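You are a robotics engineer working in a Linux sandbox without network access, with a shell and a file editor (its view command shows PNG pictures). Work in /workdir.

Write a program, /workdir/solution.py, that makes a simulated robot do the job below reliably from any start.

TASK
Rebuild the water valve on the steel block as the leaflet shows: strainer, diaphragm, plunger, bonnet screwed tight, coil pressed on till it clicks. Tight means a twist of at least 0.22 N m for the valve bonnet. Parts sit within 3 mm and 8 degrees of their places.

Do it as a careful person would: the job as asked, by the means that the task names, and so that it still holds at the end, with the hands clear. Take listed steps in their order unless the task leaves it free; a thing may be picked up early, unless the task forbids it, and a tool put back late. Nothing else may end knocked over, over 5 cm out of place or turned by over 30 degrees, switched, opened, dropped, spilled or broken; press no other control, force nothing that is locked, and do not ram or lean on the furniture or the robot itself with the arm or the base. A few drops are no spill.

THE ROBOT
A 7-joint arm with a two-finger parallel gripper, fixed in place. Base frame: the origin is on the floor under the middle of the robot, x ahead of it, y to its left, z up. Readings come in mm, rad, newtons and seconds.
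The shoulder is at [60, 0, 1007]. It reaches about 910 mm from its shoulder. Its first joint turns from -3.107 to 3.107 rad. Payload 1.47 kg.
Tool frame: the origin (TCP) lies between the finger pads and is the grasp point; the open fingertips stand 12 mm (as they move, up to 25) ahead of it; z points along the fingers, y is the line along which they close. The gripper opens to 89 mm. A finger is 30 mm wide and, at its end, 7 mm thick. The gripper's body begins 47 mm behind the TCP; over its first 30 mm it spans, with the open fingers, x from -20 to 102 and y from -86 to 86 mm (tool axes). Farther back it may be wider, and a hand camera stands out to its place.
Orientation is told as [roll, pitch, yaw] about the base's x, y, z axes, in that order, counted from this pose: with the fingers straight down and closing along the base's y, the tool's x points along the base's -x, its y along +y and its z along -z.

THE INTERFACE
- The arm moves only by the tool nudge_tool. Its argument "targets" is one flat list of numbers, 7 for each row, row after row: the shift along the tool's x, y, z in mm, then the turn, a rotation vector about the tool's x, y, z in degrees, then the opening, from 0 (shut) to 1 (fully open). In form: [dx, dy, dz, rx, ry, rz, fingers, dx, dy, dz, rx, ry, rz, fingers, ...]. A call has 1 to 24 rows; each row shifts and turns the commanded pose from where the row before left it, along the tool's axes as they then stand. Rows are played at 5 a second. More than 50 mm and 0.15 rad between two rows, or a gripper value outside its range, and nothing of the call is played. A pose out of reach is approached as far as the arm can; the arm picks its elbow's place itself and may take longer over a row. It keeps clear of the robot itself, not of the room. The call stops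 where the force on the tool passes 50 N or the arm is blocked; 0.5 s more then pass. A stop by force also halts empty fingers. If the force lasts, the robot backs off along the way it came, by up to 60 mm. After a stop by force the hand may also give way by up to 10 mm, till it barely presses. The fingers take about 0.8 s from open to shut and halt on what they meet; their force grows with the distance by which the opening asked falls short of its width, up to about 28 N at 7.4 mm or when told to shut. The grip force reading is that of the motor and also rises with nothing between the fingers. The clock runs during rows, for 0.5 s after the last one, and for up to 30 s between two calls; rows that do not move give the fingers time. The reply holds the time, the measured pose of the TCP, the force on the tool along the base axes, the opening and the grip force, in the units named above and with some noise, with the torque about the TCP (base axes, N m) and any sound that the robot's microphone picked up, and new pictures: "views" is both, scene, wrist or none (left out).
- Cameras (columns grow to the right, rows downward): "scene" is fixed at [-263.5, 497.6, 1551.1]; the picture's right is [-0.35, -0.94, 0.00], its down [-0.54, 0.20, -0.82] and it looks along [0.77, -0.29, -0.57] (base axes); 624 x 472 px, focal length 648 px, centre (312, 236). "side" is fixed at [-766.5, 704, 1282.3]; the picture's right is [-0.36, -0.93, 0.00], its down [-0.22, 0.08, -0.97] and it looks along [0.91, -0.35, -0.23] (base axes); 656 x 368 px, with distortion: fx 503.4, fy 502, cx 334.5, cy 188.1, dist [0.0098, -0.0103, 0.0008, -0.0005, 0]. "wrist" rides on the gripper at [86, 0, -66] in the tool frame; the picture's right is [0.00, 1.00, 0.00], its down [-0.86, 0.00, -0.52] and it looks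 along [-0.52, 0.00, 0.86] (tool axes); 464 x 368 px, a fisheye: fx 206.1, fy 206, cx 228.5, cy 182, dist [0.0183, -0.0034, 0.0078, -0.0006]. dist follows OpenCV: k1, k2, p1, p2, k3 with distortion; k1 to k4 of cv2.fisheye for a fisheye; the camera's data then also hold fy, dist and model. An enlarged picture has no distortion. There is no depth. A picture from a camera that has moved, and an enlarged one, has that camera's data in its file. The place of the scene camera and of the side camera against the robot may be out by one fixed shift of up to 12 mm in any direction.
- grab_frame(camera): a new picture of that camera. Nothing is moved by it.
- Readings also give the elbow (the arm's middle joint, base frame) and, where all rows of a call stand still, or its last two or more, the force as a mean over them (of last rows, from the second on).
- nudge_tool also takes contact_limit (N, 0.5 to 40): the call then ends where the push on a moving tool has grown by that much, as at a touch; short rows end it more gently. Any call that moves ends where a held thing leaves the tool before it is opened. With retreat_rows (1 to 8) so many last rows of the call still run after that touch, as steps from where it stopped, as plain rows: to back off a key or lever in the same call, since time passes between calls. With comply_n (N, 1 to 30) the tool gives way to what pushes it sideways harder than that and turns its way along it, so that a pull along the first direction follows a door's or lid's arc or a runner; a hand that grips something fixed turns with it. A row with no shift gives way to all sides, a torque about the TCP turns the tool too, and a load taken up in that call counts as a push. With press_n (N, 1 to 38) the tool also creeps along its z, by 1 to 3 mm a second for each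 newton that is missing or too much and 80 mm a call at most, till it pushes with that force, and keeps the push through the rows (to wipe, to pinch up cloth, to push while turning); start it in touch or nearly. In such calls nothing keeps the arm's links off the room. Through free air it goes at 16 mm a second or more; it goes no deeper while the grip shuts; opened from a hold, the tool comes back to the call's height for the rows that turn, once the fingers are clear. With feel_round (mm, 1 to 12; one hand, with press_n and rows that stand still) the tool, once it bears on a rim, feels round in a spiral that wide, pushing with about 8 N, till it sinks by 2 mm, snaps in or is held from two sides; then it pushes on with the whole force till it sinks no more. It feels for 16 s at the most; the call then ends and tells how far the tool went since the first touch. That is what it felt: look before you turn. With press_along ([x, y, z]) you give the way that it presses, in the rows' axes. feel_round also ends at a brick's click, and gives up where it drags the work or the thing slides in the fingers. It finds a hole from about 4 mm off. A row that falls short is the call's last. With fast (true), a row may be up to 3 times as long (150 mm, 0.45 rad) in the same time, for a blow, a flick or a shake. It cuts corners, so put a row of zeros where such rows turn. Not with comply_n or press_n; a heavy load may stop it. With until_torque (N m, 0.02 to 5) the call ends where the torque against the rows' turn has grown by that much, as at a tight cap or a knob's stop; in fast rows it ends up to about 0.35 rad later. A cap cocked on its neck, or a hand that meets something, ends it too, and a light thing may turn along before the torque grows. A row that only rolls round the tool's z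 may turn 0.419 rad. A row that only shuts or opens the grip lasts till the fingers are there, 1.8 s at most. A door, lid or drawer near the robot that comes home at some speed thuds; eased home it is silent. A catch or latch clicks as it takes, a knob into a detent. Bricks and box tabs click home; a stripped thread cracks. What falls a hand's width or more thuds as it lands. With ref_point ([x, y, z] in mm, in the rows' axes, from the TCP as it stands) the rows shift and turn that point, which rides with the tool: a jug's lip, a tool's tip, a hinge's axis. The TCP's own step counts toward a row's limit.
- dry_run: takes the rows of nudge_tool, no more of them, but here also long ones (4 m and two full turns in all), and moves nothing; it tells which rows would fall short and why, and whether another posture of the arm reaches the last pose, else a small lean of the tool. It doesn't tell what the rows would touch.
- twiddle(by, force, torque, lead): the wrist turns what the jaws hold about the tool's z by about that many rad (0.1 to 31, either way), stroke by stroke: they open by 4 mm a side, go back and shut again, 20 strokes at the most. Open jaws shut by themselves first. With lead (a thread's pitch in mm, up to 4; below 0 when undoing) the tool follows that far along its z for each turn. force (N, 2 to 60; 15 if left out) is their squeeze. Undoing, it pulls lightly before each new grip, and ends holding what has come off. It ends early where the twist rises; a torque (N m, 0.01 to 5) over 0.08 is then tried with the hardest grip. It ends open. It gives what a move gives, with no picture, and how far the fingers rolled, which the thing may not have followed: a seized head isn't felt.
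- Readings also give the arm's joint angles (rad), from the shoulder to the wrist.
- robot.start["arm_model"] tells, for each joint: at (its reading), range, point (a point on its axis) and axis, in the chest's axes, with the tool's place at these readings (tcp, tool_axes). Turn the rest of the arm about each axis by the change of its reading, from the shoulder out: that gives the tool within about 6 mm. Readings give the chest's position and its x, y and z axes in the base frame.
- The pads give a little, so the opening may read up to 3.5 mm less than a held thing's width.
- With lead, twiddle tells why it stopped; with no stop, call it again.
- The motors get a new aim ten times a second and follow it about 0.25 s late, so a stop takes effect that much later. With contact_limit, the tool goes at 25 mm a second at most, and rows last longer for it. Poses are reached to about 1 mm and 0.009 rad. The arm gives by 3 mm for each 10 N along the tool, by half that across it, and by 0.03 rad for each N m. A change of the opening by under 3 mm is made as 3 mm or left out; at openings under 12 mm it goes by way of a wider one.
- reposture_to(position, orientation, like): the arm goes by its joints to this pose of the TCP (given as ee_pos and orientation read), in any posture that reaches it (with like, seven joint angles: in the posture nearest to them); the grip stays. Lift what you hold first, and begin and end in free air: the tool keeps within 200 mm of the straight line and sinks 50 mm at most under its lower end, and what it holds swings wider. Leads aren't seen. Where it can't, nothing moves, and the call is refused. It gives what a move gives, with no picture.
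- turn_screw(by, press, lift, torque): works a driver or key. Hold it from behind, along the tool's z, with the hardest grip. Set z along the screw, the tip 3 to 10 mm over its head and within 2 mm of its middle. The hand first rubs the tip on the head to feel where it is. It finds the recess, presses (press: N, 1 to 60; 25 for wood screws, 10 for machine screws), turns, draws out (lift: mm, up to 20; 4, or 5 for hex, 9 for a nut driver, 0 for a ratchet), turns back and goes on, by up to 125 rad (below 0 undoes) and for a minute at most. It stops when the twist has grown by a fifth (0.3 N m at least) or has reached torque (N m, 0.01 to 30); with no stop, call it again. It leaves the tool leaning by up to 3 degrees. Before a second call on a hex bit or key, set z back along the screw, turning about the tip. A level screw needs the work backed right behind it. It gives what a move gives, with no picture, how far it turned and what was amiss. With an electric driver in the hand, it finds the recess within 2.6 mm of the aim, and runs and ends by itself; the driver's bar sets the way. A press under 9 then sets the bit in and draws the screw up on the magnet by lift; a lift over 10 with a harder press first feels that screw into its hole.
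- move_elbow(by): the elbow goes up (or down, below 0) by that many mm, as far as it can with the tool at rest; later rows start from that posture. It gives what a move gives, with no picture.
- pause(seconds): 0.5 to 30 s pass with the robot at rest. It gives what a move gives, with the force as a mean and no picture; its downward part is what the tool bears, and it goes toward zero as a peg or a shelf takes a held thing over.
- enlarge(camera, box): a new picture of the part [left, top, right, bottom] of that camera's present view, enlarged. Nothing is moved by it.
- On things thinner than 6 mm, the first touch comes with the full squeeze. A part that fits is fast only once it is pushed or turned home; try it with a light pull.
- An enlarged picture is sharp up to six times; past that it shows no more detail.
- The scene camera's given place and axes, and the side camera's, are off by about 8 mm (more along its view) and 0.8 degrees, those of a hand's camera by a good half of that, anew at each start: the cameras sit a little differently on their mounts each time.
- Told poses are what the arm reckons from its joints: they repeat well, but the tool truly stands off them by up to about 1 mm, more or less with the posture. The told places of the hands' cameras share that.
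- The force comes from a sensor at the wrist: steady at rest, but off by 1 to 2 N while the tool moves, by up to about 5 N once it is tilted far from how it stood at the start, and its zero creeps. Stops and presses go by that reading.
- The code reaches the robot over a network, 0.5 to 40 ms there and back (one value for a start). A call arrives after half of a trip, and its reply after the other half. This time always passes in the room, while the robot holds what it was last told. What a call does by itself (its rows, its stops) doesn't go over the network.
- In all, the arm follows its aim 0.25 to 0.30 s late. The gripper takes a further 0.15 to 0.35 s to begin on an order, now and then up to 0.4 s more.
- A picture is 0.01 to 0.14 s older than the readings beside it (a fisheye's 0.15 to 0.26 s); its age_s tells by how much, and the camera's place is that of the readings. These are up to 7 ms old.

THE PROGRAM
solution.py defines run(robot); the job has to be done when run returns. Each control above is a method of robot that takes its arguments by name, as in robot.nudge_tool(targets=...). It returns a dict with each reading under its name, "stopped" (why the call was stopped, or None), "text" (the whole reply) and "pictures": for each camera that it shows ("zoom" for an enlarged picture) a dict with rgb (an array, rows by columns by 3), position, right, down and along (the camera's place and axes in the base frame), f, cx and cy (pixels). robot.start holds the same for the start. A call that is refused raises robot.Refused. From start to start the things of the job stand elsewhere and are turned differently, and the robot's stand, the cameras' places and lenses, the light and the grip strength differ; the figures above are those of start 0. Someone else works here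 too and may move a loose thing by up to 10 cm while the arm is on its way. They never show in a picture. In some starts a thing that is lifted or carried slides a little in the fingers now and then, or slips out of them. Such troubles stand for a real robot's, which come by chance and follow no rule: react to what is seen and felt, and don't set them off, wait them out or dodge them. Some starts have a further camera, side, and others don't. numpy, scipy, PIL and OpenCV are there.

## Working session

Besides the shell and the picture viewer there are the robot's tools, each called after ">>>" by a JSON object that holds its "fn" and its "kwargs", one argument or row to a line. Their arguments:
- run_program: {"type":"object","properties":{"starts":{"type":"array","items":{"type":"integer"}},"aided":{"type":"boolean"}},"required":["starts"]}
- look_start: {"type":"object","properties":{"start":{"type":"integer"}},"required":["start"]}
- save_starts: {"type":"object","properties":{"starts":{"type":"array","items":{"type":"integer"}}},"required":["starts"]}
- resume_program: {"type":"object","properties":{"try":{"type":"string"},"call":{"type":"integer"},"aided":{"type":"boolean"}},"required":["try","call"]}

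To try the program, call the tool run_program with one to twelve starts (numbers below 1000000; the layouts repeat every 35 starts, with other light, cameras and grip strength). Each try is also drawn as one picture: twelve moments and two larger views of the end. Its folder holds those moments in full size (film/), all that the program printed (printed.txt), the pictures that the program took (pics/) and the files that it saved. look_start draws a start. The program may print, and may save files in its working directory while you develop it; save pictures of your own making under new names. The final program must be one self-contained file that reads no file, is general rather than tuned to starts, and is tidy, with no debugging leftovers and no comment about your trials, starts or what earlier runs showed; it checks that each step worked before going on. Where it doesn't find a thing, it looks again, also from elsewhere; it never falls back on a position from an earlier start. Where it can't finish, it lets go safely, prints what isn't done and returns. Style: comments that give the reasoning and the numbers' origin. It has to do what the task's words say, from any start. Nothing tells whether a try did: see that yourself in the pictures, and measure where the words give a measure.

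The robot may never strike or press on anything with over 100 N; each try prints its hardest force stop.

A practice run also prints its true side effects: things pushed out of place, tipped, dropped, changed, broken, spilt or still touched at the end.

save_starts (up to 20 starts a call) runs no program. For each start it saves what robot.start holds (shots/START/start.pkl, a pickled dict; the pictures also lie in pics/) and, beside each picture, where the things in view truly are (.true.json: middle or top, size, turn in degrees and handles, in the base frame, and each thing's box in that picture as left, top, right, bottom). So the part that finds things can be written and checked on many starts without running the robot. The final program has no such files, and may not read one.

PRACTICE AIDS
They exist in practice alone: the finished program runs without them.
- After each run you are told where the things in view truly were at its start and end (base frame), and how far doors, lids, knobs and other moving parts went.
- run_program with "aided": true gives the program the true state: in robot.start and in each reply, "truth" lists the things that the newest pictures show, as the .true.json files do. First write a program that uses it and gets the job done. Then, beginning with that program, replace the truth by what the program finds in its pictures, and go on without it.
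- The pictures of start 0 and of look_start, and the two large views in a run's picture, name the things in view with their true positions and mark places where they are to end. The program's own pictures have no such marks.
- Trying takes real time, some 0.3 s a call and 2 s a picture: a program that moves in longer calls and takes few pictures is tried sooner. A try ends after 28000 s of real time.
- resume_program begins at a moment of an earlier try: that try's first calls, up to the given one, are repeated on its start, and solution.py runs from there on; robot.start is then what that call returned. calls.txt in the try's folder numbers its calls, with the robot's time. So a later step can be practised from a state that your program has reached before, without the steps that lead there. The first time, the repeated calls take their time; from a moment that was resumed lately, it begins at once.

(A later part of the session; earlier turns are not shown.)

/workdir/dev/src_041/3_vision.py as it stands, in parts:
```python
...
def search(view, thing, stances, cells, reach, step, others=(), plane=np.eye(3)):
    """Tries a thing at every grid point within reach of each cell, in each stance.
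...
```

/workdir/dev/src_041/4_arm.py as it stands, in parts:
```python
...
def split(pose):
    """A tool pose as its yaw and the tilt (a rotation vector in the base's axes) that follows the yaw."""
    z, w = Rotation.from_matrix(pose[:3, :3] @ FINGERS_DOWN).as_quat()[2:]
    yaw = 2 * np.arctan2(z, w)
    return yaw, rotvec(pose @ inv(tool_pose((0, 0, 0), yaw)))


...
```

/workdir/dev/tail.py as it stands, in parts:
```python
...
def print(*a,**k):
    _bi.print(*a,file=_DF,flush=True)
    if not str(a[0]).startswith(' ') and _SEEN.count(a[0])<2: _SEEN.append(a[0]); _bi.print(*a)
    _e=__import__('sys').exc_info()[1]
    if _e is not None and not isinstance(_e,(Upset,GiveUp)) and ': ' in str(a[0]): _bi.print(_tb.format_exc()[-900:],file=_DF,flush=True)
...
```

```bash
cd /workdir && f=runs/043_start104/dbg.txt; grep -v "track_body\|bears\|read_bonnet\|stroke" $f | cut -c1-210 | awk '/fit the coil: the coil is nowhere/{exit}1' | grep -v "measure\|hunt" | sed -n 1,140p
```

```text
  [1s pic 0 cpu 0.1] locate_board [506.02 186.2  753.26] y3.1 t0.0TRUE [499.0, 183.0, 757.0] y-177.0 t0
  [14s pic 4 cpu 0.8] map_obstacles [654.53  49.13 751.35] y-175.6 t59.8 w420 clutter 0 TRUE [671.0, -51.0, 883.0] y-176.0 t0
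  [27s pic 5 cpu 11.0] find_body [724.76 222.1  757.34] y62.1 t0.0TRUE [728.0, 217.0, 778.0] y62.0 t0
MOVED [40] body [728.0, 217.0, 778.0] -> [798.0, 177.0, 778.0] t0 tcp [641.2, 159.4, 864.2]
find the valve and the parts: the valve is not where it was
  [44s pic 9 cpu 0.0] recover 
  [57s pic 13 cpu 0.5] map_obstacles [653.36  56.64 751.82] y-174.7 t60.5 w420 clutter 0 TRUE [671.0, -51.0, 883.0] y-176.0 t0
  [71s pic 14 cpu 9.9] find_body [794.64 181.9  757.27] y63.9 t0.0TRUE [798.0, 177.0, 778.0] y64.0 t0
  [101s pic 20 cpu 1.7] calibrate [798.21 177.5  749.83] y63.8 t0.0 mend [-2.89 -3.47  4.76] [0.7  0.24 0.23]
  [101s pic 20 cpu 0.6] map_obstacles [651.3   52.69 749.83] y-174.9 t60.9 w420 clutter 3 TRUE [671.0, -51.0, 883.0] y-176.0 t0
  [105s pic 27 cpu 4.2] survey strainer 
    stance strainer 0.93 rise -0.6 lean 1.4 err [-0.26  1.38 -0.62] y137.2/137.0 t91.0/90
  [138s pic 32 cpu 2.0] take strainer w17.6 tilt 10 q7 2.20
  [138s pic 33 cpu 0.3] see_in_hand [0.76, 0.74, 0.76] w17.6 in_hand [-17.34   0.45  23.19] sl80.0 seat [-209.4   341.19   -6.87] err [ 0.14  0.54 -0.04] y137.6/137.0 t90.0/90 TH[-3.76  0.15 20.76]
  ENDS variant 1 8
      [154] nudge_tool stopped: stopped in row 17: the force on the tool changed by as much as was ask F=[-0.5, -0.5, 0.2] T=[-0.03, -0.07, 0.08]
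  [157s pic 33 cpu 1.3] put_down tilt 62
  [163s pic 36 cpu 0.7] survey strainer 
  ENDS variant 1 8
MOVED [174] leaflet [671.0, -51.0, 883.0] -> [677.0, -46.0, 883.0] t0 tcp [623.1, 155.3, 846.2]
    stance strainer 0.97 rise 0.5 lean 0.0 err [0.07 1.   0.49] y-138.6/-138.0 t0.3/0
  [187s pic 39 cpu 0.9] take strainer w14.7 tilt 16 q7 -1.96
  [187s pic 39 cpu 5.9] fetch strainer 
  [187s pic 40 cpu 0.3] see_in_hand [0.85, 0.89, 0.83] w14.7 in_hand [-0.76  0.47 44.97] sl15.5 seat [-17.69 238.24 -16.65] err [ 0.15  0.91 -0.52] y-138.8/-138.0 t0.6/0 TH[ 2.39 -0.3  31.5 ]
  [197s pic 41 cpu 0.2] see_in_hand [0.74, 0.72, 0.72] w14.7 in_hand [-2.11 -0.33 44.46] sl15.7 seat [-0.17  1.18 21.42] err [-0.44  0.22 -0.45] y64.0/64.0 t0.2/0 TH[ 2.09 -0.39 31.36]
      [201] nudge_tool stopped: stopped in row 13: the force on the tool changed by as much as was ask F=[-0.6, -0.4, 0.6] T=[0.04, -0.07, 0.03]
  [204s pic 42 cpu 0.8] insert strainer tilt 16 q7 0.71
  [207s pic 46 cpu 0.6] seated strainer True [0.9, 0.91, 0.81, 0.9] [ 0.2  -0.17 -0.09] y1.1 t0.2 err [-0.13  0.61  0.04] y64.9/64.0 t0.2/0
  [211s pic 48 cpu 0.4] survey diaphragm 
      move: gap [ 0.32 -1.5   0.24] [-0.06  0.04  0.6 ] q [ 0.3  -0.2   0.23  2.73 -0.07  0.34  0.32] dq [-0.    0.    0.01 -0.   -0.    0.    0.02]
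    stance diaphragm 0.95 rise -0.4 lean 0.7 err [-0.24  0.94 -0.43] y-3.6/-177.0 t0.7/0
  [252s pic 51 cpu 0.6] take diaphragm w8.8 tilt 16 q7 0.40
  [252s pic 51 cpu 18.8] fetch diaphragm 
  [252s pic 52 cpu 0.2] see_in_hand [0.86, 0.86, 0.62] w8.8 in_hand [-0.23 -0.28 40.8 ] sl15.7 seat [-116.04  288.7   -18.22] err [-0.34  0.4  -0.39] y-163.2/-176.0 t0.6/1 TH[ 2.78  0.1  30.86]
      move: gap [ 0.62 -1.96  0.09] [ 0.12 -0.2  -0.04] q [ 0.15  1.01  0.18  0.9  -0.11  0.98 -0.14] dq [ 0.01  0.01 -0.   -0.02  0.    0.02 -0.  ]
  [259s pic 53 cpu 0.2] see_in_hand [0.86, 0.77, 0.6] w8.8 in_hand [-0.   -0.54 40.84] sl15.6 seat [ 0.33 -0.37 17.03] err [ 0.43  0.25 -0.14] y-156.2/-169.0 t0.5/0 TH[ 2.26 -0.57 30.95]
      [262] nudge_tool stopped: stopped in row 11: the force on the tool changed by as much as was ask F=[-0.8, 0.3, 0.5] T=[-0.05, -0.05, -0.01]
  [265s pic 54 cpu 0.6] insert diaphragm tilt 16 q7 -0.14
  [272s pic 58 cpu 0.5] seated diaphragm True [0.79, 0.76, 0.74] [-0.01 -0.48  0.09] y-0.2 t0.4 err [-0.46 -0.   -0.07] y63.6/-169.0 t0.4/0
      move: gap [ 0.51  0.52 -1.52] [ 0.17 -0.23  0.07] q [-0.11 -0.09  0.46  2.15  0.04  1.08 -0.54] dq [ 0.02  0.01 -0.02 -0.01 -0.01  0.01  0.01]
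  [278s pic 60 cpu 0.3] survey plunger 
    stance plunger 0.94 rise -0.2 lean 0.2 err [-0.55  1.01 -0.31] y-0.1/88.0 t0.2/0
  [312s pic 64 cpu 0.7] take plunger w9.9 tilt 16 q7 -2.01
  [312s pic 64 cpu 16.1] fetch plunger 
  [312s pic 65 cpu 0.3] see_in_hand [0.78, 0.78, 0.77] w9.9 in_hand [ 0.55  0.04 39.95] sl15.4 seat [-170.77  348.24  -31.22] err [ 0.33  0.65 -0.39] y-0.1/88.0 t0.4/0 TH[ 4.01 -0.65 25.98]
      [316] nudge_tool stopped: stopped in row 13: the held thing left the tool; the commanded pose is F=[-0.1, 0.5, 0.2] T=[-0.07, -0.03, -0.01]
  [322s pic 65 cpu 0.0] recover 
  [329s pic 69 cpu 0.6] seated plunger False [0.35, 0.36, 0.31]  None TRUE [771.0, 196.0, 778.0] y18.0 t0
  [332s pic 71 cpu 0.8] survey plunger 
    stance plunger 0.79 rise 0.9 lean 0.0 err [-0.2   0.28 -0.06] y-0.0/18.0 t0.6/0
  [364s pic 75 cpu 0.6] take plunger w9.9 tilt 16 q7 0.71
  [364s pic 75 cpu 10.8] fetch plunger 
  [364s pic 76 cpu 0.3] see_in_hand [0.79, 0.74, 0.75] w9.9 in_hand [ 0.83 -0.15 39.98] sl15.6 seat [-14.93  33.3  -30.73] err [-0.6   0.67 -0.9 ] y0.0/18.0 t0.5/0 TH[ 5.6   0.2  25.84]
  [369s pic 77 cpu 0.3] see_in_hand [0.84, 0.74, 0.73] w9.9 in_hand [ 0.88  0.07 40.01] sl15.5 seat [ 0.38 -0.11 14.19] err [-0.85  0.57 -0.97] y4.0/22.0 t0.4/1 TH[ 5.82  0.31 25.84]
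  [376s pic 78 cpu 0.7] insert plunger tilt 16 q7 0.60
  [382s pic 82 cpu 0.6] seated plunger True [0.85, 0.86, 0.61] [ 0.66 -0.69  0.05] y0.0 t0.2 err [-0.14  0.53 -0.12] y63.8/22.0 t0.2/0
  [385s pic 83 cpu 0.2] survey bonnet 
    stance bonnet 0.87 rise -0.3 lean 0.3 err [-0.4   0.84 -0.29] y3.5/-177.0 t0.3/0
  [421s pic 86 cpu 0.6] take bonnet w46.0 tilt 16 q7 -0.56
  [421s pic 86 cpu 17.3] fetch bonnet 
  [421s pic 87 cpu 0.3] see_in_hand [0.64, 0.64, 0.63] w46.0 in_hand [ 3.83 -0.5  34.63] sl-15.8 seat [-148.7   218.98  -25.68] err [-0.09  0.43  0.15] y3.2/-177.0 t0.2/0 TH[-4.1  -0.16  7.94]
      [423] nudge_tool stopped: stopped in row 5: the held thing left the tool; the commanded pose is  F=[-0.1, 0.2, 0.1] T=[-0.03, -0.01, 0.02]
      [423] HEARD thud
  [429s pic 87 cpu 0.0] recover 
  [431s pic 89 cpu 1.0] survey bonnet 
    stance bonnet 0.80 rise -0.2 lean 0.0 err [-0.06  0.49 -0.25] y2.1/173.0 t0.1/0
  [473s pic 92 cpu 0.6] take bonnet w45.5 tilt 16 q7 -1.16
  [473s pic 92 cpu 17.1] fetch bonnet 
  [473s pic 93 cpu 0.3] see_in_hand [0.68, 0.68, 0.68] w45.5 in_hand [-3.29 -0.68 34.24] sl15.6 seat [-147.72  217.7   -26.07] err [-0.63  0.59 -0.24] y0.8/173.0 t0.3/0 TH[4.12 0.19 6.99]
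  [480s pic 94 cpu 0.4] see_in_hand [0.69, 0.7, 0.7] w45.5 in_hand [-3.18 -0.79 34.25] sl15.7 seat [-0.19  0.45 41.63] err [-0.49  0.32 -0.53] y-16.3/156.0 t0.0/0 TH[ 4.69 -0.22  6.82]
      [486] nudge_tool stopped: stopped in row 24: the force on the tool changed by as much as was ask F=[-0.2, 0.3, 0.2] T=[-0.06, -0.04, -0.01]
  [490s pic 95 cpu 1.0] insert bonnet tilt 16 q7 -0.64
  [497s pic 99 cpu 0.7] seated bonnet True [0.75, 0.76, 0.56] [ 0.19 -0.14  0.53] y1.6 t0.4 err [0.54 0.75 0.36] y65.4/156.0 t0.4/0
  [497s pic 99 cpu 2.7] arc bonnet 15
      [665] nudge_tool stopped: stopped in row 4: the torque grew by the amount asked; the commanded p F=[-2.4, -0.5, 1.0] T=[-0.04, -0.18, -0.08]
      [692] nudge_tool stopped: stopped in row 2: the torque grew by the amount asked; the commanded p F=[1.3, 0.9, -0.2] T=[0.0, 0.15, -0.1]
      [718] nudge_tool stopped: stopped in row 4: the torque grew by the amount asked; the commanded p F=[0.7, 1.2, 0.0] T=[-0.18, -0.2, -0.09]
      [744] nudge_tool stopped: stopped in row 2: the torque grew by the amount asked; the commanded p F=[-1.9, 0.9, 0.0] T=[-0.11, -0.24, -0.44]
      [795] nudge_tool stopped: stopped in row 3: the torque grew by the amount asked; the commanded p F=[-5.6, -3.2, 5.6] T=[0.1, 0.19, -0.15]
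  TIGHT
      [846] nudge_tool stopped: stopped in row 2: the torque grew by the amount asked; the commanded p F=[-0.9, 1.4, 0.3] T=[-0.21, -0.54, -0.27]
  [873s pic 204 cpu 10.1] screw_down bonnet 
  [877s pic 205 cpu 0.2] survey coil 
      move: gap [ 1.43  0.37 -0.83] [-0.17  0.01 -0.21] q [-0.16 -0.06  0.38  2.39  0.42  0.81  1.44] dq [-0.   -0.   -0.   -0.   -0.    0.01 -0.01]
    stance coil 0.93 rise 0.0 lean 0.1 err [-0.24  0.9  -0.15] y-177.2/-177.0 t0.3/0
  [901s pic 208 cpu 1.9] take coil w31.9 tilt 16 q7 1.43
  [901s pic 208 cpu 2.7] fetch coil 
  [901s pic 209 cpu 0.4] see_in_hand [0.84, 0.84, 0.84] w31.9 in_hand [ 3.75 -0.03 35.29] sl-16.0 seat [-218.85  246.96  -41.19] err [-0.25  0.82 -0.56] y-177.0/-177.0 t0.1/0 TH[ 3.41 -0.25 20.24]
      [909] nudge_tool stopped: stopped in row 24: the held thing left the tool; the commanded pose is F=[-1.2, 0.3, 0.3] T=[-0.05, -0.17, 0.02]
      [909] HEARD thud
      [911] HEARD thud
  [917s pic 209 cpu 0.0] recover 
```

```bash
cd /workdir && python3 - <<'P'
import re,glob,numpy as np
rows=[]
for f in sorted(glob.glob('runs/04[13]*/dbg.txt')):
    H=[];tot=0;prev=None
    for l in open(f):
        m=re.search(r'read_bonnet bonnet z ([\d.]+) ribs (\S+) .*TRUE \[.*, ([\d.]+)\] y(\S+) t\S+ body y(\S+)',l)
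        if m and m[5]!='None':
            rel=float(m[4])-float(m[5])
            if prev is not None: tot+=(prev-rel+20)%360-20
            prev=rel; H.append((tot,float(m[1])))
    H=np.array(H); h0=H[H[:,0]<5,1][-1]; mid=H[(H[:,0]>150)&(H[:,0]<950)]
    rows.append((tot,f.split('/')[1],np.mean((h0-mid[:,1])/2.3*360-mid[:,0])))
for r in sorted(rows): print('%5.0f %-14s early descent minus turn (deg) %5.0f'%r)
P
grep -h HEARD runs/043*/dbg.txt | awk '{print $3,$4,$5}' | sort | uniq -c
for s in 4 85; do echo == $s; grep -E "coil|HEARD" runs/043_start$s/dbg.txt | grep -v "measure\|hunt" | cut -c1-200 | tail -22; done
```

```text
 1165 043_start108   early descent minus turn (deg)    79
 1165 043_start2     early descent minus turn (deg)    39
 1166 041_start2     early descent minus turn (deg)    52
 1166 043_start1     early descent minus turn (deg)    39
 1166 043_start10    early descent minus turn (deg)    66
 1166 043_start60    early descent minus turn (deg)    36
 1167 041_start85    early descent minus turn (deg)    89
 1167 041_start96    early descent minus turn (deg)    54
 1167 043_start30    early descent minus turn (deg)    43
 1175 041_start138   early descent minus turn (deg)    59
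 1177 041_start72    early descent minus turn (deg)    49
 1182 041_start99    early descent minus turn (deg)    44
 1189 041_start97    early descent minus turn (deg)    32
 1195 041_start1     early descent minus turn (deg)    89
 1196 041_start29    early descent minus turn (deg)    72
 1200 041_start104   early descent minus turn (deg)    58
 1200 041_start4     early descent minus turn (deg)    79
 1202 043_start4     early descent minus turn (deg)    31
 1211 041_start60    early descent minus turn (deg)    32
 1212 043_start85    early descent minus turn (deg)    37
 1221 043_start104   early descent minus turn (deg)    52
 1221 043_start99    early descent minus turn (deg)    31
 1258 043_start72    early descent minus turn (deg)    64
 1264 043_start28    early descent minus turn (deg)    22
     11 snap  
      3 thud  
== 4
  [628s pic 161 cpu 1.7] take coil w32.1 tilt 0 q7 2.59
  [628s pic 161 cpu 2.0] fetch coil 
  [638s pic 164 cpu 1.3] survey coil 
    stance coil 0.76 rise -0.4 lean 0.2 err [ 0.81  0.67 -0.65] y174.6/174.0 t0.3/0
  [663s pic 167 cpu 1.5] take coil w32.1 tilt 0 q7 2.42
  [663s pic 167 cpu 1.8] fetch coil 
  [672s pic 170 cpu 1.2] survey coil 
    stance coil 0.70 rise 0.0 lean 0.1 err [ 0.43 -0.06 -0.1 ] y177.0/176.0 t0.2/0
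  [697s pic 173 cpu 1.6] take coil w32.1 tilt 0 q7 2.43
  [697s pic 173 cpu 1.9] fetch coil 
  [713s pic 176 cpu 1.0] insert coil tilt 1 q7 1.86
  [717s pic 180 cpu 1.0] seated coil False [0.85, 0.84, 0.7, 0.85, 0.72] [-0.24 -0.17  0.44] y-5.4 t0.4 err [1.26 0.75 0.18] y-177.0/-178.0 t0.4/0
fit the coil: the coil does not sit right
  [726s pic 184 cpu 1.1] seated coil False [0.85, 0.86, 0.54, 0.86, 0.7] [-0.07 -0.41  0.64] y-5.1 t0.3 err [1.12 0.42 0.36] y-176.8/-178.0 t0.3/0
    stance coil 0.71 rise -0.1 lean 0.2 err [ 0.37  0.79 -0.3 ] y-177.1/-178.0 t0.0/0
  [744s pic 187 cpu 1.8] take coil w32.1 tilt 0 q7 1.94
  [744s pic 187 cpu 2.1] fetch coil 
  [759s pic 192 cpu 1.3] insert coil tilt 0 q7 1.84
  [762s pic 196 cpu 1.2] seated coil True [0.7, 0.76, 0.7, 0.75, 0.68] [-0.1  -0.7   1.32] y0.6 t1.7 err [1.7  0.11 0.95] y-171.0/-172.0 t1.7/0
      [774] HEARD snap
  [777s pic 197 cpu 0.1] press_home coil 
  [789s pic 205 cpu 1.1] seated coil True [0.86, 0.86, 0.63, 0.86, 0.73] [-0.21 -0.11  0.72] y0.1 t0.3 err [1.06 0.49 0.16] y-171.5/-172.0 t0.3/0
== 85
  [663s pic 161 cpu 0.2] survey coil 
    stance coil 0.85 rise 0.3 lean 1.3 err [-0.    0.79 -0.57] y-158.0/-157.0 t1.0/0
  [689s pic 164 cpu 1.8] take coil w32.0 tilt 0 q7 2.08
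  [689s pic 164 cpu 2.2] fetch coil 
  [710s pic 167 cpu 1.0] insert coil tilt 1 q7 -1.94
  [720s pic 171 cpu 1.1] seated coil False [0.88, 0.91, 0.81, 0.9, 0.77] [-0.3   0.15  0.11] y-8.0 t0.3 err [-0.37  0.69 -0.77] y52.5/52.0 t0.3/0
fit the coil: the coil does not sit right
  [733s pic 175 cpu 1.2] seated coil False [0.95, 0.95, 0.95, 0.95, 0.82] [-0.5  -0.    0.49] y-8.3 t0.2 err [-0.24  0.51 -0.4 ] y52.2/52.0 t0.2/0
  [752s pic 176 cpu 0.9] take coil w32.0 tilt 0 q7 -1.99
  [752s pic 176 cpu 1.3] fetch coil 
  [763s pic 179 cpu 0.7] insert coil tilt 1 q7 -2.13
  [771s pic 183 cpu 1.3] seated coil True [0.86, 0.8, 0.83, 0.85, 0.78] [0.46 0.03 0.59] y0.9 t0.9 err [-0.11  0.64 -0.26] y61.4/61.0 t0.9/0
      [784] HEARD snap
  [786s pic 184 cpu 0.1] press_home coil 
  [802s pic 192 cpu 1.2] seated coil True [0.92, 0.92, 0.92, 0.92, 0.82] [-0.05 -0.21 -0.62] y-0.3 t0.1 err [-0.16  0.04 -0.82] y60.2/60.0 t0.1/0
```

```bash
cd /workdir && for s in 85 72 28 99 1; do echo == $s; grep -E "bears|read_bonnet|torque grew|TIGHT" runs/043_start$s/dbg.txt | sed -E 's/.*read_bonnet bonnet/ R/; s/nudge_tool stopped: stopped in//; s/the torque grew.*commanded p//; s/ +/ /g; s/TRUE \[[^]]*, ([0-9.]+)\]/Z\1/' | cut -c1-130 | awk '/TIGHT/{exit}1' | tail -n +2; done
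```

```text
== 85
 R z 50.89 ribs 6.4 sh 0.83 Z829.0 y-133.0 t0 body y69.0
 R z 48.83 ribs -0.4 sh 0.79 Z827.0 y-68.0 t0 body y69.0
 R z 47.01 ribs -8.5 sh 0.81 Z825.0 y-2.0 t0 body y69.0
 R z 44.83 ribs 3.8 sh 0.82 Z823.0 y63.0 t0 body y69.0
 [451] row 5: F=[0.8, -1.8, 0.0] T=[-0.14, 0.01, -0.03]
 bears True 6 12 63 19 61 11 65 48 49
 R z 43.38 ribs -8.1 sh 0.83 Z822.0 y141.0 t0 body y68.0
 [472] row 3: F=[-0.1, 0.0, -0.4] T=[-0.11, 0.04, -0.1]
 bears True 41 32 27 26 20 14 4 8 42 61 64 58 56 51 48 45 37 35 32 23 17 7 7 12
 R z 43.41 ribs -8.0 sh 0.83 Z822.0 y141.0 t0 body y68.0
 [499] row 3: F=[-0.9, -1.5, 0.6] T=[0.08, 0.0, -0.06]
 bears False 29 34 5 2 4 5 2 3 4 11 2 5 3 3 4 3 11 2 2 3 2 4 4 6
 R z 43.37 ribs 3.7 sh 0.84 Z822.0 y98.0 t0 body y68.0
 bears True 55 31 49 71 67 48 50 50 43 42 37 35 26 26 16 0 7 10 39 66 38 55 59 52
 R z 43.57 ribs 0.2 sh 0.82 Z822.0 y92.0 t0 body y66.0
 [551] row 4: F=[-1.3, -1.9, 1.2] T=[0.11, -0.12, 0.04]
 bears True 31 59 66 66 55 53 50 43 39 35 30 22 20 19 8 15 51 69 66 67 56 53 48 44
 R z 43.46 ribs -0.0 sh 0.81 Z822.0 y92.0 t0 body y66.0
 [578] row 4: F=[-1.5, -3.0, 0.9] T=[0.25, -0.01, -0.03]
 bears True 65 60 57 47 48 51 46 40 39 34 29 21 13 9 5 21 50 59 62 59 56 53 50 44
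 R z 43.25 ribs -1.0 sh 0.83 Z822.0 y90.0 t0 body y64.0
== 72
 R z 51.54 ribs 6.0 sh 0.72 Z829.0 y-103.0 t0 body y103.0
 R z 49.48 ribs 1.3 sh 0.68 Z827.0 y-38.0 t0 body y103.0
 R z 47.42 ribs 1.1 sh 0.68 Z825.0 y27.0 t0 body y103.0
 R z 45.19 ribs 2.8 sh 0.62 Z823.0 y92.0 t0 body y103.0
 R z 43.59 ribs -2.0 sh 0.62 Z822.0 y158.0 t0 body y103.0
 [364] row 2: F=[0.2, 0.6, -0.2] T=[-0.19, 0.12, -0.52]
 bears True 27 13 12 44 65 32 23 5 27 50 31 66
 R z 43.53 ribs -7.1 sh 0.69 Z822.0 y149.0 t1 body y99.0
 [391] row 17: the torque grew by the amount asked; the commanded F=[1.5, 0.6, 0.4] T=[-0.06, 0.19, 0.02]
 bears True 37 45 41 37 32 25 18 15 25 56 67 69 63 60 55 50 50 46 43 29 29 27 17 13
 R z 43.77 ribs 6.1 sh 0.64 Z822.0 y75.0 t0 body y99.0
 [418] row 3: F=[0.7, 1.4, 0.8] T=[-0.31, -0.05, -0.28]
 bears True 57 59 53 78 51 47
 R z 43.81 ribs 6.8 sh 0.71 Z822.0 y72.0 t0 body y96.0
 [431] row 3: F=[2.0, 2.2, -0.3] T=[-0.03, 0.21, -0.01]
 bears True 12 29 33 53 52 55 64 61 57
 R z 43.72 ribs 8.7 sh 0.70 Z822.0 y69.0 t0 body y93.0
 [444] row 3: F=[0.4, 0.0, 0.8] T=[0.36, 0.15, -0.08]
 bears True 18 16 50 74 74 74 66 64 54 53 47 45 41 34 32 27 17 24 61 75 70 74 66 64
 R z 43.78 ribs 5.5 sh 0.71 Z822.0 y69.0 t0 body y93.0
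== 28
 R z 51.14 ribs -2.5 sh 0.77 Z829.0 y177.0 t0 body y-82.0
 R z 49.45 ribs 8.5 sh 0.83 Z827.0 y-119.0 t0 body y-82.0
 R z 47.43 ribs 2.6 sh 0.76 Z825.0 y-53.0 t0 body y-82.0
 R z 44.81 ribs -4.3 sh 0.82 Z823.0 y12.0 t0 body y-82.0
 R z 43.81 ribs 5.9 sh 0.79 Z822.0 y76.0 t0 body y-82.0
 [507] row 2: F=[-0.8, -1.6, 1.1] T=[0.03, 0.03, -0.12]
 bears True 2 21 3 20 35 31 59 28 30 12 51 49 40 41 35 33 1 22 7 26 22 26 8 23
 R z 43.85 ribs 4.1 sh 0.78 Z822.0 y54.0 t0 body y-84.0
 [540] row 11: the torque grew by the amount asked; the commanded F=[-1.6, -1.3, 2.7] T=[-0.02, -0.07, -0.15]
 bears True 1 39 38 32 29 15 16 55 72 72 73 66 64 59 56 48 47 45 37 33 24 21 18 52
 R z 43.81 ribs -4.3 sh 0.77 Z822.0 y-9.0 t0 body y-84.0
 bears True 29 51 46 41 36 31 25 14 3 55 31 66 57 67 65 61 56 52 11 36 40 35 36 10
 R z 43.45 ribs -4.4 sh 0.78 Z822.0 y-11.0 t1 body y-86.0
 [593] row 3: F=[1.3, 0.3, -0.1] T=[0.18, -0.16, -0.05]
 bears True 53 51 43 41 37 31 26 16 34 67 78 75 76 65 62 58 55 51 46 44 37 32 21 18
 R z 43.72 ribs -4.7 sh 0.78 Z822.0 y-11.0 t0 body y-86.0
 [618] row 2: F=[-1.3, -1.9, 1.3] T=[0.19, 0.02, -0.18]
 bears True 36 48 50 46 41 40 32 15 16 20 25 57 63 71 67 66 64 58 54 49 45 40 36 30
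 R z 43.56 ribs -3.6 sh 0.79 Z822.0 y-12.0 t1 body y-88.0
== 99
 R z 50.95 ribs 6.9 sh 0.78 Z829.0 y-178.0 t0 body y130.0
 R z 48.88 ribs 1.4 sh 0.77 Z827.0 y-112.0 t0 body y130.0
 R z 47.13 ribs -5.4 sh 0.75 Z825.0 y-47.0 t0 body y130.0
 R z 44.95 ribs 5.2 sh 0.77 Z823.0 y18.0 t0 body y130.0
 [338] row 20: the torque grew by the amount asked; the commanded F=[2.0, -0.1, 0.7] T=[0.11, 0.27, -0.12]
 bears False 4 5 3 4 3 4 5 4 4 4 5 2 4 3 0 5 4 29
 R z 43.42 ribs 0.7 sh 0.74 Z822.0 y85.0 t0 body y130.0
 bears True 35 24 14 13 37 71 41 47 16 58 47 27
 R z 43.59 ribs -4.7 sh 0.79 Z822.0 y77.0 t0 body y126.0
 [380] row 2: F=[-0.6, -1.1, 0.5] T=[0.13, 0.15, -0.3]
 bears True 41 51 43 34 32 26 14 12 36 58 40 42 30 52 42
 R z 43.33 ribs -5.0 sh 0.80 Z822.0 y73.0 t1 body y123.0
 [399] row 2: F=[-0.1, -1.6, 0.8] T=[0.19, 0.05, -0.21]
 bears True 3 2 2 3 3 3 4 3 3 4 3 3 2 1 2 3 3 2 1 1 55 54 50 49
 R z 43.49 ribs -7.4 sh 0.81 Z822.0 y34.0 t0 body y123.0
 [424] row 2: F=[1.3, -0.4, 0.6] T=[0.05, 0.14, -0.32]
 bears True 45 46 58 25 36 42
 R z 43.20 ribs -7.2 sh 0.83 Z822.0 y29.0 t1 body y118.0
== 1
 R z 51.23 ribs -6.1 sh 0.75 Z829.0 y165.0 t0 body y-161.0
 R z 49.12 ribs 5.6 sh 0.75 Z827.0 y-130.0 t0 body y-161.0
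 R z 47.27 ribs -1.6 sh 0.74 Z825.0 y-64.0 t0 body y-161.0
 R z 45.26 ribs 9.0 sh 0.81 Z823.0 y1.0 t0 body y-161.0
 [348] row 21: the torque grew by the amount asked; the commanded F=[-0.3, 1.2, -0.2] T=[0.1, -0.15, -0.05]
 bears False 3 4 4 3 4 4 3 3 4 4 5 2 3 2 3 3 3 4 3 2 11 5 3 24
 R z 43.60 ribs -7.4 sh 0.74 Z822.0 y110.0 t0 body y-162.0
 [380] row 2: F=[-0.1, 0.2, 0.6] T=[0.13, 0.12, -0.04]
 bears True 5 13 5 6 13 3 4 6 7 5 7 3 4 3 6 3 3 60 73 63 59 58 52 43
 R z 43.26 ribs -2.5 sh 0.75 Z822.0 y79.0 t0 body y-162.0
 [405] row 3: F=[-0.9, 0.1, -0.1] T=[0.32, -0.12, -0.06]
 bears True 53 63 61 70 58 55 52 47 43 39 32 28 24 21 10 13 51 68 70 66 58 55 50 47
 R z 43.65 ribs -2.5 sh 0.78 Z822.0 y78.0 t0 body y-162.0
 [431] row 3: F=[-0.6, 0.8, 0.2] T=[-0.24, 0.21, -0.16]
 bears True 32 72 64 50 61 55 51 49 40 34 32 28 21 14 8 4 37 53 53 67 53 57 28 49
 R z 43.43 ribs -3.2 sh 0.78 Z822.0 y73.0 t1 body y-167.0
 [461] row 6: F=[-0.9, -0.8, 0.8] T=[0.38, -0.07, 0.02]
 bears True 39 61 62 56 55 50 45 42 37 32 30 25 20 8 8 38 61 78 65 57 56 51 47 43
 R z 43.76 ribs -3.2 sh 0.74 Z822.0 y73.0 t0 body y-167.0
```

```bash
cd /workdir; ls; ls src; wc -l src/*; cat build.sh; cat src/1_*.py src/2_*.py
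```

```text
build.sh
dev
pics
runs
shots
solution.py
src
start0
tab.py
v
1_geometry.py
2_models.py
3_vision.py
4_arm.py
5_bench.py
6_finder.py
7_hands.py
8_job.py
   220 src/1_geometry.py
   154 src/2_models.py
   298 src/3_vision.py
   174 src/4_arm.py
   292 src/5_bench.py
   269 src/6_finder.py
   359 src/7_hands.py
   309 src/8_job.py
  2075 total
#!/bin/bash
cd /workdir; python3 - "$@" <<'P'
import glob,sys
fs=sorted(glob.glob('src/[1-9]_*.py'))
if 'dbg' in sys.argv: fs+=['dev/tail.py','dev/tail2.py']
open('solution.py','w').write('\n\n\n'.join(open(f).read().strip('\n') for f in fs)+'\n')
P
python3 -c "import solution" 
"""Rebuilds the water valve: strainer, diaphragm, plunger, bonnet and coil.

Every thing is a small model made of tubes and boxes. It is found by searching
pictures for the model's edges and measured by fitting those edges. The same
models keep the hand and the arm clear of everything that is not being handled.

Lengths are in mm, angles in rad, forces in N. A pose is a 4 x 4 matrix, in the
base frame unless its name says otherwise.
"""
from contextlib import suppress
from functools import partial
from itertools import chain, product

import cv2
import numpy as np
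from numpy.linalg import inv, norm
from scipy.spatial import cKDTree
from scipy.spatial.transform import Rotation

DEG = np.pi / 180
UP = np.array([0.0, 0.0, 1.0])
FINGERS_DOWN = np.diag([-1.0, 1.0, -1.0])  # the tool's axes at orientation zero


class GiveUp(Exception):
    """The job cannot be finished; the message says why."""


class Upset(Exception):
    """A step went wrong in a way that a fresh look and another go may mend."""


# ---------------------------------------------------------------- poses

def turn(x=0.0, y=0.0, z=0.0):
    """The pose that turns by the rotation vector (x, y, z)."""
    pose = np.eye(4)
    pose[:3, :3] = cv2.Rodrigues(np.array([x, y, z], float))[0]
    return pose


def shift(x=0.0, y=0.0, z=0.0):
    pose = np.eye(4)
    pose[:3, 3] = x, y, z
    return pose


def pose_of(position, axes=np.eye(3)):
    pose = shift(*position)
    pose[:3, :3] = axes
    return pose


def nudged(six):
    """The pose made of a shift (first three) and a rotation vector (last three)."""
    return shift(*six[:3]) @ turn(*six[3:])


def rotvec(pose):
    return Rotation.from_matrix(pose[:3, :3]).as_rotvec()


def carry(pose, points):
    return points @ pose[:3, :3].T + pose[:3, 3]


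def unit(vectors):
    return vectors / np.maximum(norm(vectors, axis=-1, keepdims=True), 1e-9)


def midway(values):
    return (values.min() + values.max()) / 2


def wrap(angle, period=2 * np.pi):
    return (angle + period / 2) % period - period / 2


def heading(vector):
    return np.arctan2(vector[1], vector[0])


def tilt_of(pose):
    """How far the pose's z axis stands from upright."""
    return np.arccos(np.clip(pose[2, 2], -1, 1))


def circle(count):
    return np.arange(count) * 2 * np.pi / count


def grid(reach, step):
    """Level offsets on a square grid that covers +-reach."""
    ticks = np.arange(-reach + step / 2, reach, step)
    return np.array([(x, y, 0.0) for x in ticks for y in ticks])


# ---------------------------------------------------------------- solids

SKIN = 0.25  # a line of sight that grazes a solid by less than this still passes


def slab_span(start, way, low, high):
    """The stretch of start + t * way that lies between low and high."""
    way = np.where(np.abs(way) < 1e-9, 1e-9, way)
    a, b = (low - start) / way, (high - start) / way
    return np.minimum(a, b), np.maximum(a, b)


class Box:
    def __init__(self, xs, ys, zs):
        self.low, self.high = np.sort(np.array([xs, ys, zs], float), axis=1).T

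    def hides(self, points, ways):
        first, last = slab_span(points, ways, self.low + SKIN, self.high - SKIN)
        return np.maximum(first.max(1), 0) < np.minimum(last.min(1), 1)

    def distance(self, points):
        out = np.maximum(self.low - points, points - self.high)
        return norm(np.maximum(out, 0), axis=-1) + np.minimum(out.max(-1), 0)

    def surface(self, step):
        ticks = [np.linspace(a, b, int((b - a) / step) + 2) for a, b in zip(self.low, self.high)]
        points = np.stack(np.meshgrid(*ticks), -1).reshape(-1, 3)
        return points[self.distance(points) > -1e-6]


class Tube:
    """An upright cylinder about (x, 0), hollow if it has a bore."""

    def __init__(self, radius, zs, bore=0.0, x=0.0):
        self.radius, self.zs, self.bore, self.axis = radius, zs, bore, np.array([x, 0.0])

    def span_within(self, radius, points, ways):
        off, ways = points[:, :2] - self.axis, ways[:, :2]
        square = (ways ** 2).sum(1) + 1e-9
        nearest = -(off * ways).sum(1) / square
        half = np.sqrt(np.maximum(nearest ** 2 - ((off ** 2).sum(1) - radius ** 2) / square, 0))
        return nearest - half, nearest + half

    def hides(self, points, ways):
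        first, last = slab_span(points[:, 2], ways[:, 2], self.zs[0] + SKIN, self.zs[1] - SKIN)
        enters, leaves = self.span_within(self.radius - SKIN, points, ways)
        first, last = np.maximum(np.maximum(first, enters), 0), np.minimum(np.minimum(last, leaves), 1)
        if not self.bore:
            return first < last
        enters, leaves = self.span_within(self.bore + SKIN, points, ways)
        return (first < last) & ((first < enters) | (last > leaves))

    def distance(self, points):
        aside = norm(points[..., :2] - self.axis, axis=-1) - self.radius
        along = np.maximum(self.zs[0] - points[..., 2], points[..., 2] - self.zs[1])
        return np.hypot(np.maximum(aside, 0), np.maximum(along, 0)) + np.minimum(np.maximum(aside, along), 0)

    def surface(self, step):
        heights = np.linspace(*self.zs, int((self.zs[1] - self.zs[0]) / step) + 2)
        return np.vstack([ring(self.radius, z, self.axis[0], step)[:, :3] for z in heights])


# An edge is a table of samples: three columns for a point, three for the edge's direction there.

def ring(radius, z, x=0.0, step=2.0):
    angles = circle(max(16, int(2 * np.pi * radius / step)))
    cos, sin = np.cos(angles), np.sin(angles)
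    return np.c_[x + radius * cos, radius * sin, z + 0 * cos, -sin, cos, 0 * cos]


def line(a, b, step=2.0):
    a, b = np.array(a, float), np.array(b, float)
    count = max(2, int(norm(b - a) / step))
    along = (np.arange(count) + 1.0) / (count + 1)  # corners are left out: they have no direction
    return np.c_[a + along[:, None] * (b - a), np.tile(unit(b - a), (count, 1))]


def rectangle(xs, ys, z, step=2.0):
    corners = [(xs[0], ys[0], z), (xs[1], ys[0], z), (xs[1], ys[1], z), (xs[0], ys[1], z)]
    return np.vstack([line(corners[i - 1], corners[i], step) for i in range(4)])


def box_edges(xs, ys, zs):
    posts = [line((x, y, zs[0]), (x, y, zs[1])) for x in xs for y in ys]
    return np.vstack(posts + [rectangle(xs, ys, z) for z in zs])


class Thing:
    """Solids and their visible edges, in the thing's own frame, and where it is (None: not known)."""

    def __init__(self, name, solids, edges=(), walls=(), pose=None):
        self.name, self.solids, self.walls, self.pose = name, solids, walls, pose
        self.edges = np.vstack([np.zeros((0, 6)), *edges])
        self.squeeze = 1.0  # a soft thing is narrower along its y while it is held
        self.riders = []  # things that sit on it, and so hide the same edges wherever it may have gone

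    def hides(self, points, eye, pose=None):
        back = inv(self.pose if pose is None else pose)
        points = carry(back, points)
        ways = carry(back, eye) - points
        return np.any([solid.hides(points, ways) for solid in self.solids], axis=0)

    def distance(self, points):
        points = carry(inv(self.pose), points)
        return np.min([solid.distance(points) for solid in self.solids], axis=0)

    def outline(self, pose, eye, others=()):
        """The edge samples that show from eye, with the two sides of each round wall."""
        own_eye = carry(inv(pose), eye)
        edges = [self.edges]
        for radius, low, high in self.walls:
            spread = np.arccos(min(1.0, radius / max(norm(own_eye[:2]), 1e-6)))
            for angle in heading(own_eye) + spread, heading(own_eye) - spread:
                x, y = radius * np.cos(angle), radius * np.sin(angle)
                edges.append(line((x, y, low), (x, y, high)))
        edges = np.vstack(edges)
        edges = edges[~self.hides(carry(pose, edges[:, :3]), eye, pose)] * np.tile([1, self.squeeze, 1], 2)
        for other in {*others, *self.riders}:
            along = pose @ inv(self.pose) @ other.pose if other in self.riders else None
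            edges = edges[~other.hides(carry(pose, edges[:, :3]), eye, along)]
        return edges


# ---------------------------------------------------------------- the things
# Sizes are the parts' own, measured in close pictures to about 0.2 mm.

INLET_X, CHAMBER_X = -42.0, 20.0
BOARD_SIZE, BOARD_FLOOR, BOARD_RIM = (200.0, 140.0), 8.0, 14.0


def valve_body():
    """Origin under the middle of the steel block, x towards the outlet, the label at -y."""
    solids = [Box((-85, 85), (-55, 55), (0, 13)), Box((-56, 56), (-28, 28), (13, 15.7)),
              Box((INLET_X, CHAMBER_X), (-10, 10), (15, 36)), Box((CHAMBER_X, 66), (-6, 6), (24, 36)),
              Tube(18, (15, 44), x=CHAMBER_X), Tube(18, (44, 53), 14.3, CHAMBER_X),
              Tube(13, (15, 42), x=INLET_X), Tube(13, (42, 55), 9.5, INLET_X)]
    edges = [rectangle((-85, 85), (-55, 55), 12.8, 6), rectangle((-42, 42), (-48, -34), 14.2, 4),
             rectangle((-55.9, 55.9), (-27.9, 27.9), 15.7, 5),
             ring(18, 53.2, CHAMBER_X), ring(14.3, 52.7, CHAMBER_X), ring(3.9, 44, CHAMBER_X),
             ring(13, 56, INLET_X), ring(9.5, 54.75, INLET_X), ring(5.9, 42.1, INLET_X)]
    return Thing("valve body", solids, edges)


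def parts_board():
    """A tray with a ring-shaped socket on its floor. The ring's edges tell which way round it lies."""
    xs, ys = [(-side / 2, side / 2) for side in BOARD_SIZE]
    rims = [Box((x, x - 4 * np.sign(x)), ys, (0, BOARD_RIM)) for x in xs]
    rims += [Box(xs, (y, y - 4 * np.sign(y)), (0, BOARD_RIM)) for y in ys]
    socket = Box((51.5, 69.5), (-42.5, -24.5), (0, 15))
    edges = [ring(radius, 15, step=1.5) + (60.5, -33.5, 0, 0, 0, 0) for radius in (6, 9)]
    return Thing("board", [Box(xs, ys, (0, BOARD_FLOOR)), *rims, socket], edges)


class Part(Thing):
    """A valve part. Its origin is the middle of its base and z is its axis.

    seat     its origin in the body's frame when it has been put in
    mouth    the height in that frame at which its base can first meet the valve
    rim      the lowest height in that frame at which its base can be caught on a rim
    grip     from above: (width held, fingertips' height over the base, place on the pads along tool x)
    waists   from the side: (width held, from, to along the axis)
    tips     the angles from upright, in degrees, at which it can also come to rest
    rights   the lean, in degrees, from which it safely rocks upright: well short of its tipping point
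    key      the edges that show its turn about z, and repeat the turn after which it looks the same
    soft     whether it flattens in the grip (to a little over half its width) and springs back
    alike    whether its two ends look nearly alike, although only one way up is right
    """

    def __init__(self, name, solids, edges, walls, seat, mouth, rim, grip, waists, tips, rights,
                 colour=None, key=(), repeat=0.0, soft=False, alike=False):
        super().__init__(name, solids, [*edges, *key], walls)
        self.seat, self.mouth, self.rim, self.grip, self.waists = shift(*seat), mouth, rim, grip, waists
        self.tips, self.rights, self.colour, self.soft, self.alike = tips, rights * DEG, colour, soft, alike
        self.key, self.repeat = Thing("key", solids, key), repeat
        self.skin = np.vstack([solid.surface(4.0) for solid in solids])
        self.height = self.skin[:, 2].max()
        self.size = norm(self.skin - self.height / 2 * UP, axis=1).max()
        self.mirages = []  # places where it seemed to be, but a closer look said no

    def middle(self, pose=None):
        return carry(self.pose if pose is None else pose, self.height / 2 * UP)

    def doubt_at(self, pose):
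        """What is taken off a find's share for each time that the part was wrongly seen there."""
        return 0.1 * sum(norm(self.middle(pose) - place) < 10 for place in self.mirages)

    def ways_up(self, pose):
        """The pose, and the same turned end for end if the part could be mistaken for that."""
        return [pose] + [pose @ shift(z=self.height) @ turn(y=np.pi)] * self.alike

    def spins(self, degrees):
        return [turn(z=spin) for spin in np.arange(0, self.repeat or 1e-3, degrees * DEG)]

    def resting(self, pose):
        """The pose moved so that the part's middle is over the origin and it touches the ground there."""
        return shift(*-self.middle(pose)[:2], -carry(pose, self.skin)[:, 2].min()) @ pose

    def stances(self, tip):
        """The ways to rest on level ground with the axis tipped by so many degrees."""
        lying = 0 < tip < 180
        poses = [self.resting(turn(z=yaw) @ turn(y=tip * DEG) @ spin)
                 for yaw in circle(24 if lying else 1) for spin in self.spins(60 if lying else 20)]
        lowest = min(self.middle(pose)[2] for pose in poses)
        return [pose for pose in poses if self.middle(pose)[2] < lowest + 1]  # it does not balance on its key


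def valve_parts():
    """In the leaflet's order. Tab along the body, terminal away from the label: both are yaw 0."""
    tab = (-7.4, 7.4), (-1.95, 1.95), (12.9, 26.4)
    terminal = (-8.9, 8.9), (13, 21.9), (8.1, 23.8)
    pins = [Box((x - 0.4, x + 0.4), (21.9, 28), (13.5, 18.4)) for x in (-5, 5)]
    pin_edges = [line((x, *a), (x, *b), 2.5) for x in (-5.4, -4.6, 4.6, 5.4)
                 for a, b in (((22, 13.5), (28, 13.5)), ((28, 13.5), (28, 18.4)), ((28, 18.4), (22, 18.4)))]
    strainer = Part(
        "strainer", [Tube(9.1, (0, 12.9)), Box(*tab)],
        [ring(9.1, z) for z in (1.15, 2.8, 10.7, 12.9)], [(9.1, 1, 12.9)],
        seat=(INLET_X, 0, 42), mouth=56, rim=51, grip=(3.9, 16.5, 5), waists=[(18.2, 1, 12.9)],
        tips=(90,), rights=24, colour="blue", key=[box_edges(*tab)], repeat=np.pi)
    diaphragm = Part(
        "diaphragm", [Tube(14, (0, 3.2)), Tube(8, (3, 12.5)), Tube(8, (12.5, 19.5), 5.6)],
        [ring(14, 3), ring(8, 4.1), ring(8, 20.1), ring(5.55, 18.9)], [(8, 4.1, 20)],
        seat=(CHAMBER_X, 0, 44), mouth=54, rim=51, grip=(16, 12.5, 4), waists=[(16, 4, 20), (28, 0, 3.2)],
        tips=(110, 180), rights=48, colour="black", soft=True)
    plunger = Part(
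        "plunger", [Tube(5, (1.2, 26.8)), Tube(3.8, (0, 28))],
        [ring(5, z, step=1.5) for z in (1.2, 13.2, 14.8, 26.8)] + [ring(3.8, z) for z in (0, 28)], [(5, 1.2, 26.8)],
        seat=(CHAMBER_X, 0, 57), mouth=64, rim=63, grip=(10, 13, 5), waists=[(10, 1, 26.8)],
        tips=(90,), rights=10)
    bonnet = Part(
        "bonnet", [Tube(22.7, (0, 19), 19), Tube(22.7, (12, 19)), Tube(13, (19, 23)), Tube(7.5, (23, 54.5)),
                   Tube(5.9, (54, 56))],
        [ring(23, 0.3), ring(23, 19.1), ring(13, 23.1), ring(13, 20.1), ring(7.5, 23.1), ring(7.5, 54.5),
         ring(5.9, 56)], [(23, 0.5, 19), (7.5, 23, 54.5)],
        seat=(CHAMBER_X, 0, 51), mouth=86, rim=54, grip=(46, 8, 0), waists=[(15, 24, 54.5)],
        tips=(90, 113), rights=20)
    coil = Part(
        "coil", [Tube(16, (0.8, 27.2), 9.5), Tube(15.2, (0, 2), 9.5), Tube(15.2, (1.5, 28), 8), Box(*terminal), *pins],
        [ring(16, z) for z in (0.85, 2.85, 25.15, 27.15)] + [ring(9.5, 0), ring(8, 1.5), ring(8, 28)], [(16, 1, 27)],
        seat=(CHAMBER_X, 0, 67.8), mouth=100, rim=75, grip=(32, 9, 0), waists=[(32, 1, 27)],
        tips=(90, 180), rights=28, colour="red", key=[box_edges(*terminal), *pin_edges], repeat=2 * np.pi, alike=True)
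    return [strainer, diaphragm, plunger, bonnet, coil]


FULL_OPENING = 88.7
EMPTY = 1.2  # shut fingers with nothing between them read less than this
PAD_HALF = 15.0
CAMERA_AT = np.array([86.0, 0.0, -66.0])


def fingertip(opening):
    """How far the tips stand ahead of the TCP: 55 mm links carry them, 12 mm open and 25 mm shut."""
    return np.sqrt(55 ** 2 - (opening / 2 - 8.9) ** 2) - 30


def finger_boxes(opening):
    """Each finger's pad, its backing, and the link that rises outward from it."""
    boxes, tip = [], fingertip(opening)
    for side in -1, 1:
        for half, inner, outer, front, back in ((PAD_HALF, 0, 7, 0, 40), (8, 7, 13.5, 9, 50),
                                                (14, 0, 22, 40, 75), (6, 20, 36, 48, 95), (6, 36, 51, 57, 100)):
            ys = side * (opening / 2 + inner), side * (opening / 2 + outer)
            boxes.append(Box((-half, half), ys, (tip - back, tip - front)))
    return boxes


# The gripper's body and flange, the box on its back, the camera and the camera's strut.
HAND_BOXES = [Box((-26, 26), (-52, 52), (-85, -47)), Box((-38, 38), (-53, 53), (-200, -85)),
              Box((-56, -30), (-17, 17), (-120, -83)), Box((74, 108), (-13, 13), (-99, -66)),
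              Box((38, 76), (-7, 7), (-128, -90))]
HAND_SKIN = np.vstack([box.surface(22.0) for box in HAND_BOXES])


def hand_skin(opening):
    return np.vstack([HAND_SKIN] + [box.surface(7.0 if i % 5 < 2 else 14.0)
                                    for i, box in enumerate(finger_boxes(opening))])
```

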